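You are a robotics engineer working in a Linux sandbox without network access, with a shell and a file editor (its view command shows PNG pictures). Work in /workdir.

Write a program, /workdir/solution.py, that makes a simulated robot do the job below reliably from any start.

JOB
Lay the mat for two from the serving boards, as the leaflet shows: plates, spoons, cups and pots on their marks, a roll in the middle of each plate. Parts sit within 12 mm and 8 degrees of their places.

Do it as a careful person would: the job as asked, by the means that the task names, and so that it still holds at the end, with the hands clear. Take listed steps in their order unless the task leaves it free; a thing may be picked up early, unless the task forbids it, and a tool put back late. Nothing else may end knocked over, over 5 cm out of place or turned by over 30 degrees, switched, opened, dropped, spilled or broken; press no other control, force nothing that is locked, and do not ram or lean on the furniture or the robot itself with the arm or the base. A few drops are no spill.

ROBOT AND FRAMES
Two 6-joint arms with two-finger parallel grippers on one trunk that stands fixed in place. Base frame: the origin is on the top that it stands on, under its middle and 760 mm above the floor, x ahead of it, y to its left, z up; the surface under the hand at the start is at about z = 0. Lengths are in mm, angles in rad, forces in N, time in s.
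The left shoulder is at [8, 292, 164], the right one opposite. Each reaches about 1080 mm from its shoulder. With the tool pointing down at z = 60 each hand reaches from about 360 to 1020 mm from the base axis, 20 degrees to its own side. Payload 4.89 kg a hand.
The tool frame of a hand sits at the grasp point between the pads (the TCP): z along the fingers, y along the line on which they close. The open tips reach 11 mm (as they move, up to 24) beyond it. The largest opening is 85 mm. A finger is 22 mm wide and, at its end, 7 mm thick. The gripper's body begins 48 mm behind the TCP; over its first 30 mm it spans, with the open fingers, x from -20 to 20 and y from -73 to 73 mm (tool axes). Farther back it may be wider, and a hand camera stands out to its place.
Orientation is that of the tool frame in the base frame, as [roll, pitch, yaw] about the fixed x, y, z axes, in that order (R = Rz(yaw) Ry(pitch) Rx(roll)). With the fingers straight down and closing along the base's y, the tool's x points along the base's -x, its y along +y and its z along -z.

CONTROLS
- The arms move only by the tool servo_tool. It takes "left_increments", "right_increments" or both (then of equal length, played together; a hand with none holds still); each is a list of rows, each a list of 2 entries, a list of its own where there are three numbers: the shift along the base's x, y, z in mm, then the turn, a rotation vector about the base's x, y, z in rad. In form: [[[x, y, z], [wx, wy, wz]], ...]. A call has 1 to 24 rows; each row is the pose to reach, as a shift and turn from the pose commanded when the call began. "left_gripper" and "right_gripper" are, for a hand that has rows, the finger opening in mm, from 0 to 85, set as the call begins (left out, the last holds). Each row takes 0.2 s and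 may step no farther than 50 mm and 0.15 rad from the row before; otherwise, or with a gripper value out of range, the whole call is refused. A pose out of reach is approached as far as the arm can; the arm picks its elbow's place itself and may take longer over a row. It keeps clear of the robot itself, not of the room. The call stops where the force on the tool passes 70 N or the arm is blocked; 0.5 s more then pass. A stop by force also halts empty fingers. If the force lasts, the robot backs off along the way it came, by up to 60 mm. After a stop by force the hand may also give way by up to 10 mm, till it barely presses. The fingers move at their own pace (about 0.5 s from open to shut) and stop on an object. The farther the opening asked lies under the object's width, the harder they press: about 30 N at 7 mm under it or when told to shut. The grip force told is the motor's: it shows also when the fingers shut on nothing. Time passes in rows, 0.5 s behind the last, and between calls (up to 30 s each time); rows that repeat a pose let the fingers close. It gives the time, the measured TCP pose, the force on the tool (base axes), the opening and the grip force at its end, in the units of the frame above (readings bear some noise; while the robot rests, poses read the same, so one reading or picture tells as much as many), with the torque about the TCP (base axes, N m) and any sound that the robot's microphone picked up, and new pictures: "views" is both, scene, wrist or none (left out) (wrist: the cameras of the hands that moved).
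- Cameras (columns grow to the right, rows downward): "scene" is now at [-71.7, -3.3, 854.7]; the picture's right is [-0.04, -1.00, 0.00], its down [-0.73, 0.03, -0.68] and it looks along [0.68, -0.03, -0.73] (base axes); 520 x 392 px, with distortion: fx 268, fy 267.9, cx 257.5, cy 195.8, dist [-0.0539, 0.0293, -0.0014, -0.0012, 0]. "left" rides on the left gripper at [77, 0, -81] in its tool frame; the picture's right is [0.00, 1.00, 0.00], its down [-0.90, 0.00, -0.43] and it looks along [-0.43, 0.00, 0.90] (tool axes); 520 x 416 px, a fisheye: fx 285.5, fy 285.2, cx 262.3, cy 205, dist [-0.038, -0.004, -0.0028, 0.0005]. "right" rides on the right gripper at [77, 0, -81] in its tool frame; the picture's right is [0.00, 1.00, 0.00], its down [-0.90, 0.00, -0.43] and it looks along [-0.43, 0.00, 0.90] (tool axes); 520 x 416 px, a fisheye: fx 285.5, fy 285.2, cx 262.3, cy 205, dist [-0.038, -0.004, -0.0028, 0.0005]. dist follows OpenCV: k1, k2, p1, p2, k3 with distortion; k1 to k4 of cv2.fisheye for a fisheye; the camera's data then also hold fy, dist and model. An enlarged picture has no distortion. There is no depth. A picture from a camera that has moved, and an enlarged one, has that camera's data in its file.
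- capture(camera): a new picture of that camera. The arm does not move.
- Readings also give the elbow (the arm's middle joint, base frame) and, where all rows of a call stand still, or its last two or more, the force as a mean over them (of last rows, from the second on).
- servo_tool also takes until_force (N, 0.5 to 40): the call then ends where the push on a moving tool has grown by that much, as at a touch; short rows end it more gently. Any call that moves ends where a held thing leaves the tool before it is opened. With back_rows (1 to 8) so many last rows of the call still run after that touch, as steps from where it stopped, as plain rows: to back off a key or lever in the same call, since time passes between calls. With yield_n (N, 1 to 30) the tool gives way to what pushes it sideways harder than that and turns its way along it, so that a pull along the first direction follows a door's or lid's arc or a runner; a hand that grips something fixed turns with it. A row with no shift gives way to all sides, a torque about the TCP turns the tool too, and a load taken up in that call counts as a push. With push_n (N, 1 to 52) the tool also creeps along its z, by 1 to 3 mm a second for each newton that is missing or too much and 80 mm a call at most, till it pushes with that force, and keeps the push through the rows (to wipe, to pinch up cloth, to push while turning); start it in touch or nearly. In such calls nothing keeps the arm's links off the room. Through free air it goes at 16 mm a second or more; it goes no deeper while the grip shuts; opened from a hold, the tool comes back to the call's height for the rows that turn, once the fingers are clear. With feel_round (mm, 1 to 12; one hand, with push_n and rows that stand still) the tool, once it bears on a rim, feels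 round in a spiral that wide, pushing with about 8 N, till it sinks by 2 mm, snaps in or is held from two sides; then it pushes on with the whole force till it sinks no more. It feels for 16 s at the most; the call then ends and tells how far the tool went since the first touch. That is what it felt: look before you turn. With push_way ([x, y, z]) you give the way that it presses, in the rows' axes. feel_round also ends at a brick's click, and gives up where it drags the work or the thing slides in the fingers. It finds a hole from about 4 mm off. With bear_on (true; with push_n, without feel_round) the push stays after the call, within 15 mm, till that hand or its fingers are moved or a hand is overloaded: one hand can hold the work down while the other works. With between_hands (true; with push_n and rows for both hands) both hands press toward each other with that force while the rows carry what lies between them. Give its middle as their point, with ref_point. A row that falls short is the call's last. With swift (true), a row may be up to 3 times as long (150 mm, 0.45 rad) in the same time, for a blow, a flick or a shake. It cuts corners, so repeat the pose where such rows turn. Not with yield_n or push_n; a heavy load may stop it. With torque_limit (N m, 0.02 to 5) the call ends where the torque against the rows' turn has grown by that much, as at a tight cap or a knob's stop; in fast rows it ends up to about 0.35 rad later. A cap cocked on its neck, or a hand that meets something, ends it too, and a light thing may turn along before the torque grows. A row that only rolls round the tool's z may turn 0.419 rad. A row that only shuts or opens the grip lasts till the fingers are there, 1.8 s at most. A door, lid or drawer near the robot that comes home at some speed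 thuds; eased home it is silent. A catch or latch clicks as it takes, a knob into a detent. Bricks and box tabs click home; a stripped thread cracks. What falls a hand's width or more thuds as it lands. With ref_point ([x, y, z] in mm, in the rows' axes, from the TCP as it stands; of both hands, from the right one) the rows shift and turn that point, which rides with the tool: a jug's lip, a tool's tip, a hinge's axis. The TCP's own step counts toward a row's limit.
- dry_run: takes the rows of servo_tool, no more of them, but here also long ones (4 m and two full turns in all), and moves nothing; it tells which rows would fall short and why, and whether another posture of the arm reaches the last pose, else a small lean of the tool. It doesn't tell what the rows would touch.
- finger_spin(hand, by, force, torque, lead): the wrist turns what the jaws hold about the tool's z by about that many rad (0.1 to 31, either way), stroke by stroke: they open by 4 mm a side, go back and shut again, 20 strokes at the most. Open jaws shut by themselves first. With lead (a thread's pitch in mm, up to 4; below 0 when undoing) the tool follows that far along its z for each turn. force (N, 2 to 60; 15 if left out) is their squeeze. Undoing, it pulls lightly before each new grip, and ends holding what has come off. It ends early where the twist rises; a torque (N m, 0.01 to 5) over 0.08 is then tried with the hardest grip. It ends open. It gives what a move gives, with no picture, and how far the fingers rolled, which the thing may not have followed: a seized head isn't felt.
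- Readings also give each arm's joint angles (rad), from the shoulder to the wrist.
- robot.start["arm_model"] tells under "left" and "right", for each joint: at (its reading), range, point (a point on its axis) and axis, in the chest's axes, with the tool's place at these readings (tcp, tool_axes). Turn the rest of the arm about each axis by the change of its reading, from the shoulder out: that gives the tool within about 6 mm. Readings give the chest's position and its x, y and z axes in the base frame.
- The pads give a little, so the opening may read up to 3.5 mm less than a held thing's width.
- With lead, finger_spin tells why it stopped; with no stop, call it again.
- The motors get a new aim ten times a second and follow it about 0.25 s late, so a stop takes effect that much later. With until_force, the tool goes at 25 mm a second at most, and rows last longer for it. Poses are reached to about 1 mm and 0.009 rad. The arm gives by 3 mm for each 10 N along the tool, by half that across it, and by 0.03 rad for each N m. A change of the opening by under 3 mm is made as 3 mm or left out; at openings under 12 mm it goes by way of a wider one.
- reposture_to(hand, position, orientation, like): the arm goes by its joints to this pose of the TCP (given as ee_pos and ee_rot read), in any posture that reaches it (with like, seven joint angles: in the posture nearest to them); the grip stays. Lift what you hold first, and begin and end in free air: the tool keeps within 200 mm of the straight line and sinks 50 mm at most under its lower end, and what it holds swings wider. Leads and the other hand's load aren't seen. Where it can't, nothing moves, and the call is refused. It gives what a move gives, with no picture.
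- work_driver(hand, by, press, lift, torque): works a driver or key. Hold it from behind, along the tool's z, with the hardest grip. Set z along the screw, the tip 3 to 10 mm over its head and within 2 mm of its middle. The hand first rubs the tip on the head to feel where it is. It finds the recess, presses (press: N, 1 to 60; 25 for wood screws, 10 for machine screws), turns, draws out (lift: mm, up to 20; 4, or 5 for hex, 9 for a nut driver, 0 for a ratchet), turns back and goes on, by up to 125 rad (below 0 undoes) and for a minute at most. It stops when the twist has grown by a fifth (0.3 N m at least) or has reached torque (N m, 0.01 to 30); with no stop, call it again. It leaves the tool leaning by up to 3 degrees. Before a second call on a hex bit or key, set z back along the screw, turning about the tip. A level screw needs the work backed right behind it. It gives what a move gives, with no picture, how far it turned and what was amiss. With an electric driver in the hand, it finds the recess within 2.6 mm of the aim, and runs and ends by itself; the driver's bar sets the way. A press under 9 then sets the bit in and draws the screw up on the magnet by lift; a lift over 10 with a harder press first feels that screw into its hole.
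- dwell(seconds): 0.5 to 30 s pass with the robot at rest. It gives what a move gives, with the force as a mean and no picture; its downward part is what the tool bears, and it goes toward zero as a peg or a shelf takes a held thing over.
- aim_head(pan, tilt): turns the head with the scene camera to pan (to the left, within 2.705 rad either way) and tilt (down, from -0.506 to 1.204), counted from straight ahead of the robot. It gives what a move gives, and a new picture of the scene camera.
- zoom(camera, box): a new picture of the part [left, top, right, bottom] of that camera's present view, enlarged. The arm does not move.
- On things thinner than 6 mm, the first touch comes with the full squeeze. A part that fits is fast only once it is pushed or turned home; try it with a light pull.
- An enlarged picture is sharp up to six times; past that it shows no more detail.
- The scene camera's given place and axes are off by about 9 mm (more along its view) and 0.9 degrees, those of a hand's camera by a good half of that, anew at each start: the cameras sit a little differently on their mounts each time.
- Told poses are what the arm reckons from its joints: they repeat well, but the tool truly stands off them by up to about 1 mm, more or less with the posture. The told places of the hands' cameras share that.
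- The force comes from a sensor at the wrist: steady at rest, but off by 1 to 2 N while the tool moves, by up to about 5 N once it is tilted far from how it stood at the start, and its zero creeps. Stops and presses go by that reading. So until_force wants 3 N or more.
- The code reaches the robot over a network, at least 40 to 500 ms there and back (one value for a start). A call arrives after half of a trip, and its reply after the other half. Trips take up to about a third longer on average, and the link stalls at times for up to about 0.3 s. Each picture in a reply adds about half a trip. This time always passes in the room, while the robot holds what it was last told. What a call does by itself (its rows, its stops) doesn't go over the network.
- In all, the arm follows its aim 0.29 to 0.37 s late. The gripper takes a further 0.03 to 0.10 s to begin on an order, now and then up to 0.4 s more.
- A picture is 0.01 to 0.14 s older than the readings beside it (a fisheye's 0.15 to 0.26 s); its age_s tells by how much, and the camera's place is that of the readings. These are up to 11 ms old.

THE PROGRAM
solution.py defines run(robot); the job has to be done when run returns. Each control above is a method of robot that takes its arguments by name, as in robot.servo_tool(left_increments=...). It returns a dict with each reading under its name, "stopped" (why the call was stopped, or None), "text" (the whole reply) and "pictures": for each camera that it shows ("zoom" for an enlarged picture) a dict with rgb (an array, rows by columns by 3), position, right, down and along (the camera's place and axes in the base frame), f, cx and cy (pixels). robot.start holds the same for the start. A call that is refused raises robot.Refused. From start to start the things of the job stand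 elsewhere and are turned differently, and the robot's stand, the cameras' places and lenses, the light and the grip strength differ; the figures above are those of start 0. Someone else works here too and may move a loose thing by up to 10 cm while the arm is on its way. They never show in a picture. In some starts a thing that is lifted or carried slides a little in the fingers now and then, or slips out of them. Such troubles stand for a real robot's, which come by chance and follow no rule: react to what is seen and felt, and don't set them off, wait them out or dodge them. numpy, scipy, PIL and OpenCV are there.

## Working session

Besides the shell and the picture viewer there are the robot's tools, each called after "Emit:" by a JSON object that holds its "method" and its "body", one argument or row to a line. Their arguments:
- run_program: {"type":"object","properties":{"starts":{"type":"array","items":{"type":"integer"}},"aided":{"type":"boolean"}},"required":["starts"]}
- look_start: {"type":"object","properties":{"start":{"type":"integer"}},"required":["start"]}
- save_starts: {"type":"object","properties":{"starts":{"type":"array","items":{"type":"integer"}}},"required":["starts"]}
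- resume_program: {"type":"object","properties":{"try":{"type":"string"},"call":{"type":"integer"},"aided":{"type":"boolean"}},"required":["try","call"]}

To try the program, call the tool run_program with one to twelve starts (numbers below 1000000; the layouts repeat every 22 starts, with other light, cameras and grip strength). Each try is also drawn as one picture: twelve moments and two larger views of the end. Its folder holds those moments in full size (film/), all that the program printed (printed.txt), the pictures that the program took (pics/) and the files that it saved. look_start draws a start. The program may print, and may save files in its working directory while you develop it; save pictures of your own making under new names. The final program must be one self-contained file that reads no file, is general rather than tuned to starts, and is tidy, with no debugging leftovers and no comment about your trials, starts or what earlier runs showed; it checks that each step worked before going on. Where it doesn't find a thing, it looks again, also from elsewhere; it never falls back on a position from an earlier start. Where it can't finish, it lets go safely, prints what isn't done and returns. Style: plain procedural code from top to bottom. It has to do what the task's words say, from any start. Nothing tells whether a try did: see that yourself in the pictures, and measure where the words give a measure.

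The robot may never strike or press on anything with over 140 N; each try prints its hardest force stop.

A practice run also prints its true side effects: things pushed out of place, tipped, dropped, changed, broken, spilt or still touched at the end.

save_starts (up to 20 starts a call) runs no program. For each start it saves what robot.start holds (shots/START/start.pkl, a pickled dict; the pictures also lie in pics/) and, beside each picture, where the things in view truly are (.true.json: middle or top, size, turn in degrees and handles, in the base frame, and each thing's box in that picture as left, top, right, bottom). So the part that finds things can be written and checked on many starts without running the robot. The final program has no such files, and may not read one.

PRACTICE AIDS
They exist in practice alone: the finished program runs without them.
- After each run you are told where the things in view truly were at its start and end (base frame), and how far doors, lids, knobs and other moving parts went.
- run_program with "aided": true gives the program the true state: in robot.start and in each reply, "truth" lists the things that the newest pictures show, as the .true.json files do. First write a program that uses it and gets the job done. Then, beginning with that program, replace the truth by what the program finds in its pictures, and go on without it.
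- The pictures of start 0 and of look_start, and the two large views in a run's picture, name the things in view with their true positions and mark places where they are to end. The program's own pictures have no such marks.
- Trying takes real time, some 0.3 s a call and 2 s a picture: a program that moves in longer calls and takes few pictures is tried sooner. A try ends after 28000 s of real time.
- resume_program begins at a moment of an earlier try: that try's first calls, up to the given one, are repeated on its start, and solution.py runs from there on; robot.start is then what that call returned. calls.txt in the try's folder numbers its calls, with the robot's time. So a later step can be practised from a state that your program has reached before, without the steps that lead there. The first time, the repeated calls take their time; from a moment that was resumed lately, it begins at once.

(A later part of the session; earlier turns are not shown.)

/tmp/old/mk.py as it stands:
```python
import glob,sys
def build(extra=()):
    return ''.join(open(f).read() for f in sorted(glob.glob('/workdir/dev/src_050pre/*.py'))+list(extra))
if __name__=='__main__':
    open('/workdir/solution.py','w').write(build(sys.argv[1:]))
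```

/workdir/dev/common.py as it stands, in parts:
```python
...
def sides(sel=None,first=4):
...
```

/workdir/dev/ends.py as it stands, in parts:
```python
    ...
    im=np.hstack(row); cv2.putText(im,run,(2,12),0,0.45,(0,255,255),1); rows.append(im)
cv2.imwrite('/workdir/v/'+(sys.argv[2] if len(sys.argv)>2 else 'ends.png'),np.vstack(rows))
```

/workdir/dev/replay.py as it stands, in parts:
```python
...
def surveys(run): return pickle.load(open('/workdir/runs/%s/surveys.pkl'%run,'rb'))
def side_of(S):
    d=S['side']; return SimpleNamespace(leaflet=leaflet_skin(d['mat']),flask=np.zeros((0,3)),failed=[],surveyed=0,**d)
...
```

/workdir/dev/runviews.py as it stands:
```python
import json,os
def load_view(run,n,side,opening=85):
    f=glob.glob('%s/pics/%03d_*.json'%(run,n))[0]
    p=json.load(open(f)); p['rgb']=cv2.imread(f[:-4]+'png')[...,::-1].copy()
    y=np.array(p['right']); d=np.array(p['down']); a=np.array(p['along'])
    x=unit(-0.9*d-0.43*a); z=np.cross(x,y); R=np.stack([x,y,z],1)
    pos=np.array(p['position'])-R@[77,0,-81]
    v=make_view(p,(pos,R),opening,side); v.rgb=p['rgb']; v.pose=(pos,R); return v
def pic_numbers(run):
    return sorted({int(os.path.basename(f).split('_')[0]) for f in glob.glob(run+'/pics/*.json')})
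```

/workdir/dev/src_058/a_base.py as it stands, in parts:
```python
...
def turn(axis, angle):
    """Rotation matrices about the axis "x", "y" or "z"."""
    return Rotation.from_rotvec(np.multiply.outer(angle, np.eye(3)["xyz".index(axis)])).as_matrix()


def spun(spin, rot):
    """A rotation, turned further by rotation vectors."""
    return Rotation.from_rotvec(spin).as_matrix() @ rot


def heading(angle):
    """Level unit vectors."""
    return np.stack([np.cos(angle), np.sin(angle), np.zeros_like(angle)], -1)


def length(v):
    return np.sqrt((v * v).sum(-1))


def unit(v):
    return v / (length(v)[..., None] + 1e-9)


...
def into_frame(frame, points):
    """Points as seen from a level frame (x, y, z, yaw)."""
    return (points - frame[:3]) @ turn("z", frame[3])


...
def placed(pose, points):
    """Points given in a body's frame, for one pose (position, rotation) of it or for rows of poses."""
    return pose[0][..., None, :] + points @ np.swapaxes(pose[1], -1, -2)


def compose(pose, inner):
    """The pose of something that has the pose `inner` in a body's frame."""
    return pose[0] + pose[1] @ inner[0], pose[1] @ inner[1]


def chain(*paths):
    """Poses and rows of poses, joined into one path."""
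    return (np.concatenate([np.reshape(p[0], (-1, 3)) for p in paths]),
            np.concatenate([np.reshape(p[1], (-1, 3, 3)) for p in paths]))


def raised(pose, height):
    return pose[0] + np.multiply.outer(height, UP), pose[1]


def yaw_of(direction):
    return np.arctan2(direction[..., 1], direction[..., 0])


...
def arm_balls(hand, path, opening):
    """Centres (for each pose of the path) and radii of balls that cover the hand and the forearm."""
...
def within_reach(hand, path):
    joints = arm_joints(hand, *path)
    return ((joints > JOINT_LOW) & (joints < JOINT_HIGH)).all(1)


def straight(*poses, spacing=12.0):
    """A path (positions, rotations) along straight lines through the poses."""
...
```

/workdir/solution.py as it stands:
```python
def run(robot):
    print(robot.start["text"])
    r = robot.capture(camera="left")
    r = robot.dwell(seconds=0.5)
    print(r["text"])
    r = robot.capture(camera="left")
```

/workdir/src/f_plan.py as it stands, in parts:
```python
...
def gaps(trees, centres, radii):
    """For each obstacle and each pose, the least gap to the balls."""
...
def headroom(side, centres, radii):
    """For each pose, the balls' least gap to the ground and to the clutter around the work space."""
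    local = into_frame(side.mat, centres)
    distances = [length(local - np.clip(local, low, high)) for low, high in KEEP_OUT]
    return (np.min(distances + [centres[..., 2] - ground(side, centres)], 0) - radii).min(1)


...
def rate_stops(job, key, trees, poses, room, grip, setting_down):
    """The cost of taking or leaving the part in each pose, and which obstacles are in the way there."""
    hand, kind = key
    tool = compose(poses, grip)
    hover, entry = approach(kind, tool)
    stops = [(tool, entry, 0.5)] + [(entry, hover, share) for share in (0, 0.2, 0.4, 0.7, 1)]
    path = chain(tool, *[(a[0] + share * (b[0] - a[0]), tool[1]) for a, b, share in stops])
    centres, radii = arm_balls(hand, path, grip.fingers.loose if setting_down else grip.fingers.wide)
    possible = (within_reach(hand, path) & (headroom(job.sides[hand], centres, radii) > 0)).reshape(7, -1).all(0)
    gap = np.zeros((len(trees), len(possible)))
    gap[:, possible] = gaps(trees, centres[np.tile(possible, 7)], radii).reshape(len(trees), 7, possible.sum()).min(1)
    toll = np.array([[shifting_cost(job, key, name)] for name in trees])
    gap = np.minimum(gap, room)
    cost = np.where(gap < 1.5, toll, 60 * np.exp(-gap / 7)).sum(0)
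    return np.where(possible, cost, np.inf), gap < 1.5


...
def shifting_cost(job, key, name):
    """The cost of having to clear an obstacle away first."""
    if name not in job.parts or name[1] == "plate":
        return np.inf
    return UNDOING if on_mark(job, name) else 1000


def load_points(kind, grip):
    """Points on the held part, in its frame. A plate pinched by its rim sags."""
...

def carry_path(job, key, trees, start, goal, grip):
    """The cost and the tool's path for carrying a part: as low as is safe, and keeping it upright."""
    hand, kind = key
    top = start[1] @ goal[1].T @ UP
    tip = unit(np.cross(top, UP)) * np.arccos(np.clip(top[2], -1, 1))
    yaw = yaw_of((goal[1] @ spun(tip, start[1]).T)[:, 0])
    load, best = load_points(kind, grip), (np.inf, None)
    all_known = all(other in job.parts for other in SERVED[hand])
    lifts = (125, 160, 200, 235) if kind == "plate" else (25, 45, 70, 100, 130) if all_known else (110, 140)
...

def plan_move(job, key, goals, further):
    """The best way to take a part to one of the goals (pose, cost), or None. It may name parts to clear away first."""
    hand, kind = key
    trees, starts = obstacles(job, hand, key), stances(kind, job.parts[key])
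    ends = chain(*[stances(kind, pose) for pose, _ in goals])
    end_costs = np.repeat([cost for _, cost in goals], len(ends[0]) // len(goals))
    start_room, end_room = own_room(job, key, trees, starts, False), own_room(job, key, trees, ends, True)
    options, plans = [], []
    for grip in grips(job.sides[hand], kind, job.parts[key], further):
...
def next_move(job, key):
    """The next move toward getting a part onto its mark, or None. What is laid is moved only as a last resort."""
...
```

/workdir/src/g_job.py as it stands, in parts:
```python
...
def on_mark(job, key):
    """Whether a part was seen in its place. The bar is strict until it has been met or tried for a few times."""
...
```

Emit:
{"method": "resume_program", "body": {
  "try": "065_start149",
  "call": 566,
  "aided": true
}}

```text
start 149: the program ran to its end; ended at 1356 s after 3 calls; force stops 0; side effects: place roll on the floor; picture: runs/066_start149/film.png
truly, at the start (base frame, mm): dinner plate middle [675.0, -543.0, 22.0], turned 90.0 degrees; table spoon middle [667.0, -387.0, 16.0], turned -4.0 degrees; steel cup middle [879.0, -352.0, 43.0], turned -176.0 degrees; bread roll middle [855.0, -480.0, 28.0], turned 180.0 degrees; salt pot middle [892.0, -557.0, 45.0], turned -155.0 degrees; dinner plate middle [690.0, 463.0, 22.0], turned 90.0 degrees; table spoon middle [660.0, 267.0, 10.0], turned 1.0 degrees; steel cup middle [907.0, 323.0, 44.0], turned 152.0 degrees; bread roll middle [870.0, 400.0, 28.0], turned 180.0 degrees; toothpick pot middle [833.0, 632.0, 18.0], turned 3.0 degrees; table laying leaflet middle [535.0, -40.0, 143.0], turned 90.0 degrees; left serving board middle [725.0, -510.0, 4.0], turned 90.0 degrees; bag of rolls middle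 [253.0, 80.0, 30.0]; pot holder middle [292.0, 287.0, 9.0]; printed table mat middle [760.0, -40.0, 2.0], turned 90.0 degrees; bag of snacks middle [296.0, -96.0, 32.0]
truly, at the end (base frame, mm): dinner plate middle [788.0, -228.0, 18.0], turned 104.0 degrees; table spoon middle [800.0, -79.0, 12.0], turned 180.0 degrees; steel cup middle [651.0, -78.0, 40.0], turned -80.0 degrees; bread roll middle [786.0, -226.0, 27.0], turned 90.0 degrees; salt pot middle [642.0, -317.0, 41.0], turned -140.0 degrees; dinner plate middle [788.0, 78.0, 18.0], turned 1.0 degrees; table spoon middle [799.0, 223.0, 12.0], turned 179.0 degrees; steel cup middle [653.0, 224.0, 40.0], turned 141.0 degrees; toothpick pot middle [640.0, -2.0, 41.0], turned 111.0 degrees; right serving board middle [740.0, 430.0, 4.0], turned 90.0 degrees; left serving board middle [725.0, -510.0, 4.0], turned 90.0 degrees; orange flask middle [600.0, 655.0, 124.0], turned -90.0 degrees; red cloth middle [408.0, -651.0, 13.0], its own corners [[357.0, -520.0, 3.0], [330.0, -669.0, 6.0], [351.0, -742.0, 23.0], [466.0, -549.0, 21.0]], 51% lying open
clock: 1354.4
left_ee_pos: [868.9, 397.3, 103.6]
left_ee_rot: [3.138, -0.003, 3.136]
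left_force: [-0.2, -0.8, -0.7]
left_wrist_torque: [0.11, -0.03, -0.02]
left_width: 48.0
left_finger_force: 0.1
left_joint angles: [-0.138, 0.85, 0.0, 0.974, 1.822, 1.574, -0.141]
left_elbow: [376.9, 457.1, 444.1]
right_ee_pos: [690.2, -511.4, 334.1]
right_ee_rot: [3.142, 0.002, 3.138]
right_force: [-1.2, -1.1, 1.9]
right_wrist_torque: [0.18, -0.19, 0.01]
right_width: 85.2
right_finger_force: 0.1
right_joint angles: [-0.356, 0.311, 0.0, 1.241, 1.555, 1.569, -0.353]
right_elbow: [183.9, -458.9, 569.1]
left joints allow a turn about the tool's z of: [2.793, -3.142]
chest position: [0.1, 0.0, 164.0]
chest axes: [[1.0, 0.0, 0.0], [0.0, 1.0, 0.0], [0.0, 0.0, 1.0]]
head pan, tilt: [-0.019, 0.782]
stopped in row 8 (left hand): the held thing left the tool; the commanded pose is now the measured one
clock: 1355.5
left_ee_pos: [869.0, 397.3, 103.5]
left_ee_rot: [3.138, -0.003, 3.136]
left_force: [0.2, -1.0, -0.3]
left_mean force: [0.17, -0.83, -0.45]
left_wrist_torque: [0.13, 0.03, -0.02]
left_width: 48.0
left_finger_force: 0.1
left_joint angles: [-0.138, 0.85, 0.0, 0.974, 1.822, 1.574, -0.141]
left_elbow: [376.9, 457.1, 444.1]
right_ee_pos: [690.2, -511.4, 334.1]
right_ee_rot: [3.142, 0.002, 3.138]
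right_force: [-1.1, -0.9, 2.0]
right_mean force: [-0.99, -1.08, 1.87]
right_wrist_torque: [0.15, -0.18, 0.0]
right_width: 85.2
right_finger_force: 0.1
right_joint angles: [-0.356, 0.311, 0.0, 1.241, 1.555, 1.569, -0.353]
right_elbow: [183.9, -458.9, 569.1]
chest position: [0.1, 0.0, 164.0]
chest axes: [[1.0, 0.0, 0.0], [0.0, 1.0, 0.0], [0.0, 0.0, 1.0]]
head pan, tilt: [-0.019, 0.782]
heard: thud
```

```bash
cd /workdir && cp dev/final_candidate_065.py solution.py; ls runs/066_start149/pics runs/066_start149/film; python - <<'E'
import cv2,numpy as np,glob
fs=sorted(glob.glob('/workdir/runs/066_start149/pics/*left.png'))
print(fs)
cv2.imwrite('/workdir/v/s149b.png',np.hstack([cv2.imread(f) for f in fs[-3:]]))
E
cat runs/066_start149/pics/*left.true.json 2>/dev/null | grep -i -A6 roll | head -30
```

```text
runs/066_start149/film:
00_0s.png
01_24s.png
02_81s.png
03_126s.png
04_221s.png
05_292s.png
06_411s.png
07_523s.png
08_755s.png
09_946s.png
10_1233s.png
11_1356s.png

runs/066_start149/pics:
618_left.json
618_left.png
620_left.json
620_left.png
['/workdir/runs/066_start149/pics/618_left.png', '/workdir/runs/066_start149/pics/620_left.png']
```

View /workdir/v/s149b.png

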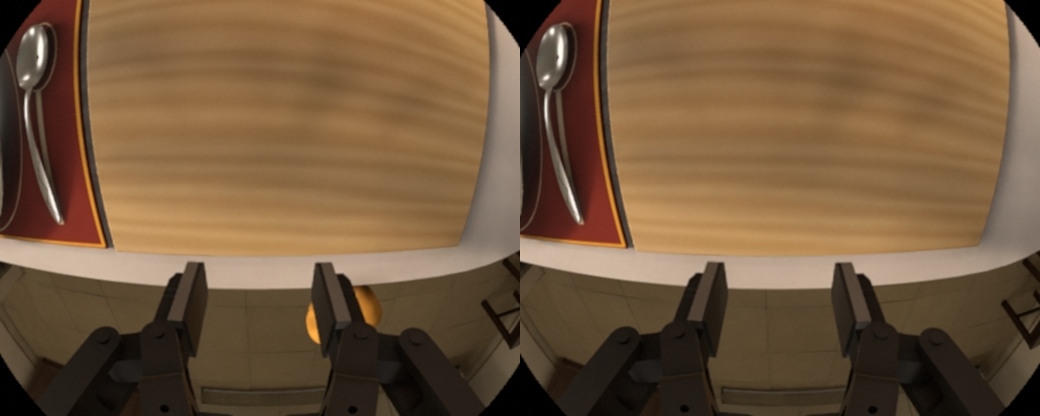

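```bash
cd /workdir && cp -r src dev/src_065 && cat dev/ed.py && python - <<'E'
p='/workdir/src/f_plan.py'
s=open(p).read()
old=s[s.index('def carry_path('):s.index('def plan_move(')]
new='''def carrying_gap(job, key, trees, poses, grip):
    """The least gap around the arm and the held part in a row of the part's poses; 0 if they cannot be reached."""
    hand, path = key[0], compose(poses, grip)
    if not within_reach(hand, path).all():
        return 0
    (centres, radii), load = arm_balls(hand, path, grip.fingers.width), placed(poses, load_points(key[1], grip))
    if headroom(job.sides[hand], centres, radii).min() < 8 or load[..., 2].min() < BOARD_TOP + 8:
        return 0
    return min(gaps(trees, centres, radii).min(), gaps(trees, load, 4).min())


def off_the_edge(job, key, trees, start, poses, grip):
    """A way that begins near the table's far edge, drawn inward as far as there is room: the part rises at a slant."""
    mat = job.sides[key[0]].mat
    pull = min(into_frame(mat, start[0])[0] - 20, 1.5 * (poses[0][0, 2] - start[0][2]))
    for share in (1, 0.7, 0.4) if pull > 0 else ():
        drawn = poses[0] - np.linspace(share * pull, 0, len(poses[0]))[:, None] * heading(mat[3]), poses[1]
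        rise = straight(raised(start, 10), next(zip(*drawn)), spacing=8)
        if carrying_gap(job, key, trees, chain(rise, drawn), grip) > 10:
            return drawn
    return poses


def carry_path(job, key, trees, start, goal, grip):
    """The cost and the tool's path for carrying a part: as low as is safe, and keeping it upright."""
    hand, kind = key
    top = start[1] @ goal[1].T @ UP
    tip = unit(np.cross(top, UP)) * np.arccos(np.clip(top[2], -1, 1))
    yaw = yaw_of((goal[1] @ spun(tip, start[1]).T)[:, 0])
    least, best = np.inf, None
    all_known = all(other in job.parts for other in SERVED[hand])
    lifts = (125, 160, 200, 235) if kind == "plate" else (25, 45, 70, 100, 130) if all_known else (110, 140)
    for lift, spin, timing in product(lifts, (yaw, yaw - np.copysign(2 * np.pi, yaw)), ((0, 1), (0, 0.5), (0.5, 1))):
        cost = 0.2 * lift + 3 * abs(spin) + (timing != (0, 1))
        if cost > least:
            continue
        share = np.linspace(0, 1, int(max(length(goal[0] - start[0]) / 12, 14 * abs(spin), 14 * length(tip))) + 3)
        turned = np.interp(share, timing, (0, 1))
        pos = start[0] + share[:, None] * (goal[0] - start[0])
        pos[:, 2] = max(start[0][2], goal[0][2]) + lift
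        poses = pos, turn("z", spin * turned) @ spun(turned[:, None] * tip, start[1])
        gap = carrying_gap(job, key, trees, poses, grip)
        cost += 150 * np.exp(-gap / 10)
        if gap > 3 and cost < least:
            least, best = cost, poses
    if best and all_known and kind != "plate":
        best = off_the_edge(job, key, trees, start, best, grip)
    return least, best and compose(best, grip)


'''
s=s.replace(old,new)
s=s.replace('shifting_cost(job, key, name)','shifting_cost(job, name)')
s=s.replace('off_the_edge','away_from_edge')
open(p,'w').write(s)
E
awk 'length>120' src/*.py; sed -n 1,40p dev/replay.py; cat dev/mk.py
```

```text
def sub(f,a,b):
    f='/workdir/'+f; s=open(f).read(); assert s.count(a)==1,(f,a[:60],s.count(a)); open(f,'w').write(s.replace(a,b))
def between(f,a,b,new):
    f='/workdir/'+f; s=open(f).read(); assert s.count(a)==1,(f,a,s.count(a)); i=s.index(a); j=s.index(b,i+1) if b else len(s); open(f,'w').write(s[:i]+new+s[j:])
# offline access to the surveys of a logged run
import sys,glob,pickle,time,resource
sys.path.insert(0,'/workdir/dev')
from mk import build
exec(build())
exec(open('/workdir/dev/runviews.py').read())
np.set_printoptions(precision=1,suppress=True,linewidth=200)
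KIND = {'dinner plate': 'plate', 'table spoon': 'spoon', 'steel cup': 'cup', 'salt pot': 'salt pot', 'toothpick pot': 'toothpick pot', 'bread roll': 'roll'}
def surveys(run): return pickle.load(open('/workdir/runs/%s/surveys.pkl'%run,'rb'))
def side_of(S):
    d=S['side']; return SimpleNamespace(leaflet=leaflet_skin(d['mat']),flask=np.zeros((0,3)),failed=[],surveyed=0,**d)
def views_of(run,S,side=None):
    side=side or side_of(S); nums=pic_numbers('/workdir/runs/'+run)
    return [load_view('/workdir/runs/'+run,nums[i],side) for i in S['pics']]
def area_for(S):
    return area_of(side_of(S),(-260,-SIDE[S['hand']]*150),(180,SIDE[S['hand']]*800))
def rss(): return resource.getrusage(resource.RUSAGE_SELF).ru_maxrss//1024
import glob,sys
def build(extra=()):
    return ''.join(open(f).read() for f in sorted(glob.glob('/workdir/src/*.py'))+list(extra))
if __name__=='__main__':
    open('/workdir/solution.py','w').write(build(sys.argv[1:]))
```

```bash
cd /workdir && cat > dev/t_slant.py <<'E'
exec(open('/workdir/dev/replay.py').read())
import os
old={}; exec(''.join(open(f).read() for f in sorted(glob.glob('/workdir/dev/src_065/*.py'))),old)
for d in sorted(sum((glob.glob('/workdir/runs/'+p) for p in sys.argv[1].split(',')),[])):
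    run=os.path.basename(d)
    if not os.path.exists(d+'/surveys.pkl'): continue
    SS=surveys(run); sides={}; done=set(); out=[]
    for S in SS:
        sides[S['hand']]=side_of(S)
        if len(sides)<2: continue
        job=SimpleNamespace(sides=sides,parts=dict(S['parts']),laid=set(),tries=dict.fromkeys(MARKS,0))
        w=[k for k in MARKS if not on_mark(job,k)]
        if not w or w[0] not in job.parts or w[0][1]=='plate': continue
        k=w[0]; tag=(k,tuple(np.round(job.parts[k][0]/15)))
        if tag in done: continue
        done.add(tag)
        if into_frame(sides[k[0]].mat,job.parts[k][0])[0]<25: continue
        t0=time.process_time(); p=next_move(job,k); t1=time.process_time(); q=old['next_move'](job,k); t2=time.process_time()
        if not p: out.append('%s NONE %s'%(k,q is None)); continue
        assert abs(p.cost-q.cost)<1e-6 and np.allclose(p.path[0][-1],q.path[0][-1]),(run,k)
        out.append('%s%s x%d l%d pull %d (%.1f/%.1f)'%(p.key[0][0],p.key[1][:4],p.start[0][0],p.path[0][0,2]-compose(p.start,p.grip)[0][2],(q.path[0][0]-p.path[0][0])[0],t1-t0,t2-t1))
    print(run,'; '.join(out),flush=True)
E
OMP_NUM_THREADS=1 timeout 550 python dev/t_slant.py '062_*,063_*,064_*'
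```

```text
062_start107 rcup x847 l70 pull 68 (0.7/0.6); lcup x897 l45 pull 67 (0.4/0.3); ltoot x854 l100 pull 73 (0.9/0.8); rsalt x834 l25 pull 37 (0.3/0.3); rroll x849 l70 pull 70 (0.7/0.6); lroll x869 l70 pull 89 (0.6/0.6)
062_start108 rcup x854 l70 pull 73 (0.8/0.7); lcup x836 l45 pull 55 (0.3/0.3); ltoot x907 l100 pull 88 (0.9/0.8); rsalt x873 l70 pull 92 (0.4/0.3); rroll x860 l70 pull 79 (0.4/0.3); lroll x815 l70 pull 34 (0.8/0.7)
062_start109 rcup x804 l70 pull 25 (0.6/0.6); lcup x880 l45 pull 67 (0.4/0.3); ltoot x851 l100 pull 71 (0.9/0.8); rsalt x881 l44 pull 67 (0.4/0.3); rroll x904 l72 pull 108 (0.7/0.6); lroll x897 l70 pull 104 (0.8/0.7)
062_start110 rcup x853 l100 pull 72 (0.9/0.8); lcup x883 l70 pull 102 (0.4/0.4); ltoot x798 l100 pull 16 (0.7/0.7); rsalt x817 l25 pull 36 (0.3/0.2); rroll x845 l70 pull 64 (0.7/0.7); lroll x870 l70 pull 88 (0.5/0.5)
062_start112 rcup x811 l130 pull 30 (0.9/0.8); lcup x885 l45 pull 67 (0.4/0.3); ltoot x851 l100 pull 70 (0.9/0.8); rsalt x795 l70 pull 15 (0.4/0.3); rroll x880 l71 pull 100 (1.0/0.9); rroll x788 l45 pull 7 (2.1/1.8); lroll x870 l70 pull 89 (0.5/0.5)
062_start115 lcup x893 l70 pull 104 (0.4/0.4); ltoot x861 l99 pull 81 (0.9/0.8); rsalt x845 l25 pull 37 (0.4/0.3); rroll x880 l70 pull 101 (0.9/0.8); lroll x893 l70 pull 104 (0.7/0.7)
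062_start116 rcup x829 l100 pull 48 (1.0/0.9); lcup x847 l70 pull 66 (0.4/0.4); ltoot x895 l100 pull 113 (0.9/0.9); rsalt x892 l70 pull 104 (0.5/0.5); rroll x855 l70 pull 74 (0.7/0.7); lroll x890 l70 pull 104 (0.9/0.8)
062_start117 rcup x882 l70 pull 102 (0.7/0.6); lcup x904 l45 pull 67 (0.4/0.3); ltoot x861 l100 pull 81 (0.9/0.8); rsalt x849 l70 pull 69 (0.5/0.4); rroll x854 l70 pull 74 (0.7/0.7); lroll x917 l73 pull 110 (0.4/0.4)
062_start118 rcup x851 l69 pull 71 (0.8/0.7); lcup x890 l44 pull 67 (0.4/0.3); ltoot x856 l100 pull 76 (0.9/0.9); rsalt x886 l44 pull 67 (0.3/0.3); rroll x849 l70 pull 69 (0.7/0.7); lroll x864 l70 pull 84 (0.8/0.7)
063_start119 rcup x882 l70 pull 103 (0.7/0.7); lcup x877 l45 pull 67 (0.4/0.3); ltoot x867 l99 pull 87 (0.9/0.8); rsalt x885 l70 pull 104 (0.5/0.4); rroll x864 l70 pull 85 (0.5/0.5); lroll x919 l71 pull 107 (0.9/0.8)
063_start121 rcup x882 l100 pull 40 (0.9/0.7); lcup x869 l45 pull 67 (0.4/0.3); rsalt x798 l69 pull 17 (0.3/0.3); rroll x884 l70 pull 103 (1.0/0.9); lroll x902 l70 pull 104 (0.6/0.5)
063_start122 rcup x873 l76 pull 0 (2.8/2.3); lcup x881 l45 pull 67 (0.3/0.3); ltoot x857 l100 pull 75 (0.9/0.8); rsalt x847 l25 pull 37 (0.3/0.3); rroll x855 l70 pull 74 (0.7/0.7); rroll x787 l45 pull 6 (0.3/0.2); lroll x925 l70 pull 106 (0.9/0.8)
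063_start123 rcup x875 l70 pull 38 (0.8/0.6); lcup x896 l45 pull 67 (0.4/0.3); ltoot x892 l100 pull 112 (0.9/0.8); rroll x854 l70 pull 74 (0.7/0.6); lroll x868 l70 pull 88 (0.5/0.5)
063_start124 rcup x852 l70 pull 73 (0.8/0.7); lcup x860 l44 pull 67 (0.3/0.3); ltoot x854 l100 pull 74 (0.9/0.8); rsalt x858 l25 pull 37 (0.3/0.3); rroll x907 l71 pull 107 (0.6/0.6); lroll x861 l70 pull 80 (0.5/0.5)
063_start125 lcup x835 l45 pull 53 (0.3/0.3); ltoot x881 l100 pull 99 (0.9/0.8); rsalt x887 l70 pull 104 (0.5/0.4); rroll x879 l70 pull 97 (0.7/0.6); lroll x870 l70 pull 89 (0.3/0.3)
063_start126 rcup x884 l70 pull 102 (0.7/0.6); lcup x882 l45 pull 67 (0.4/0.3); ltoot x904 l100 pull 122 (0.9/0.8); rsalt x829 l25 pull 37 (0.3/0.3); rroll x913 l71 pull 107 (0.3/0.3); lroll x870 l70 pull 89 (0.6/0.6)
063_start127 rcup x839 l100 pull 59 (0.9/0.9); lcup x907 l44 pull 67 (0.4/0.3); ltoot x830 l122 pull 50 (1.5/1.3); rsalt x892 l100 pull 112 (0.5/0.5); rroll x854 l70 pull 74 (0.7/0.6); lroll x869 l70 pull 89 (0.5/0.5)
063_start128 rcup x840 l99 pull 60 (0.9/0.8); lcup x880 l45 pull 67 (0.4/0.3); ltoot x876 l99 pull 95 (0.9/0.8); rsalt x851 l25 pull 37 (0.3/0.3); rroll x910 l72 pull 108 (0.6/0.6); lroll x869 l70 pull 88 (0.6/0.6)
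063_start129 rcup x850 l69 pull 69 (0.7/0.7); lcup x897 l45 pull 67 (0.4/0.3); ltoot x855 l100 pull 74 (0.9/0.8); rsalt x837 l25 pull 37 (0.3/0.3); rroll x851 l70 pull 70 (0.7/0.6); lroll x870 l70 pull 89 (0.5/0.5)
064_start131 rcup x806 l70 pull 26 (0.6/0.6); lcup x880 l45 pull 67 (0.4/0.3); ltoot x851 l100 pull 71 (0.8/0.8); rsalt x882 l45 pull 67 (0.3/0.3); rroll x905 l71 pull 107 (1.0/0.9); rroll x788 l45 pull 8 (2.0/1.7); lroll x895 l70 pull 104 (0.8/0.7)
064_start132 rcup x851 l100 pull 71 (0.9/0.8); lcup x882 l70 pull 102 (0.4/0.4); ltoot x797 l100 pull 16 (0.8/0.7); rsalt x816 l25 pull 36 (0.3/0.2); rroll x844 l70 pull 64 (0.7/0.6); lroll x869 l70 pull 88 (0.5/0.5)
064_start134 rcup x810 l100 pull 31 (0.8/0.8); lcup x882 l45 pull 67 (0.4/0.3); ltoot x850 l100 pull 70 (0.8/0.8); rsalt x795 l70 pull 15 (0.3/0.3); rroll x880 l71 pull 100 (0.7/0.6); lroll x869 l70 pull 89 (0.5/0.5)
064_start136 rcup x852 l70 pull 72 (0.7/0.6); lcup x863 l24 pull 37 (0.5/0.4); ltoot x888 l100 pull 108 (0.8/0.8); rsalt x845 l70 pull 66 (0.4/0.4); rroll x853 l70 pull 74 (0.7/0.6); lroll x877 l70 pull 97 (0.6/0.6)
064_start137 rcup x828 l70 pull 47 (0.7/0.6); lcup x895 l70 pull 104 (0.4/0.4); ltoot x863 l100 pull 81 (0.8/0.8); rsalt x848 l25 pull 37 (0.3/0.3); rroll x882 l70 pull 101 (0.9/0.8); lroll x895 l70 pull 104 (0.7/0.6)
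064_start138 rcup x828 l100 pull 48 (0.9/0.8); lcup x846 l70 pull 66 (0.4/0.3); ltoot x874 l99 pull 95 (0.8/0.7); rsalt x892 l70 pull 104 (0.5/0.4); rroll x855 l70 pull 74 (0.7/0.7); lroll x887 l70 pull 104 (0.9/0.8)
064_start139 rcup x881 l70 pull 102 (0.7/0.6); lcup x903 l45 pull 67 (0.4/0.4); ltoot x858 l100 pull 79 (0.9/0.8); rsalt x848 l70 pull 69 (0.4/0.4); rroll x853 l70 pull 74 (0.7/0.7); lroll x916 l71 pull 107 (0.4/0.3)
064_start140 rcup x852 l70 pull 71 (0.8/0.7); lcup x890 l45 pull 67 (0.4/0.3); lcup x848 l70 pull 67 (0.4/0.3); ltoot x857 l100 pull 76 (0.9/0.9); rsalt x887 l25 pull 37 (0.3/0.3); rroll x850 l70 pull 69 (0.7/0.7); lroll x865 l70 pull 84 (0.7/0.7)
064_start141 rcup x882 l70 pull 103 (0.7/0.6); lcup x878 l45 pull 67 (0.4/0.3); ltoot x869 l99 pull 89 (0.9/0.8); rsalt x884 l69 pull 104 (0.4/0.4); rroll x864 l70 pull 85 (0.5/0.5); lroll x918 l70 pull 105 (1.0/0.9)
```

```bash
cd /workdir && cat runs/065_start146/pics/$(ls runs/065_start146/pics | grep json | tail -1) | head -c 600; echo; cat > dev/ends2.py <<'E'
# one row per run of the plain build: the parts in the last pictures.  ends2.py 'glob' [out]
import sys,glob,os,json,cv2,numpy as np
M=[('spoon',-17,-36,12),('cup',-109,-36,40),('salt',-119,-277,41),('roll',25,-182,27),('spoon',-17,264,12),('cup',-109,264,40),('picks',-119,40,41),('roll',25,118,27)]
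rows=[]
for d in sorted(sum((glob.glob('/workdir/runs/'+p) for p in sys.argv[1].split(',')),[])):
    fs=sorted(glob.glob(d+'/pics/*_zoom.json'),key=lambda f:int(os.path.basename(f).split('_')[0]))
    if len(fs)<14: continue
    J=[(f,json.load(open(f))) for f in fs[-14:]]
    y=J[-1][1]['position'][1]; y0=min((-140,-90,-40,10),key=lambda c:abs(abs(y-c)-470))
    row=[]
    for n,x,y,z in M:
        p=np.array([760+x,y0+y,z]); best=None
        for f,j in J:
            l=np.array([j[k] for k in('right','down','along')])@(p-j['position'])
            if l[2]<50: continue
            c=l[:2]/l[2]*j['f']+[j['cx'],j['cy']]; v=(p-j['position']); q=np.linalg.norm(c-260)/260+2*np.linalg.norm(v[:2])/np.linalg.norm(v)
            if best is None or q<best[0]: best=q,f,c,48*j['f']/l[2]
        _,f,c,r=best; im=cv2.imread(f[:-4]+'png'); s=70/r
        row.append(cv2.warpAffine(im,np.array([[s,0,70-s*c[0]],[0,s,70-s*c[1]]]),(140,140),flags=cv2.INTER_CUBIC))
    im=np.hstack(row); cv2.putText(im,os.path.basename(d),(2,12),0,0.45,(0,255,255),1); rows.append(im)
cv2.imwrite('/workdir/v/'+(sys.argv[2] if len(sys.argv)>2 else 'ends.png'),np.vstack(rows))
E
python dev/ends2.py '065_*'; python dev/mk.py; md5sum solution.py; cp solution.py dev/final_candidate_067.py
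```

```text
{"position": [615.1, -508.2, 416.5], "right": [-0.0009, 1.0, 0.0025], "down": [0.9037, -0.0002, 0.4282], "along": [0.4282, 0.0027, -0.9037], "f": 398.6, "cx": 260.5, "cy": 354.5, "age_s": 0.218}
d0487d631ae7b4d4ab40e1e75b685946  solution.py
```

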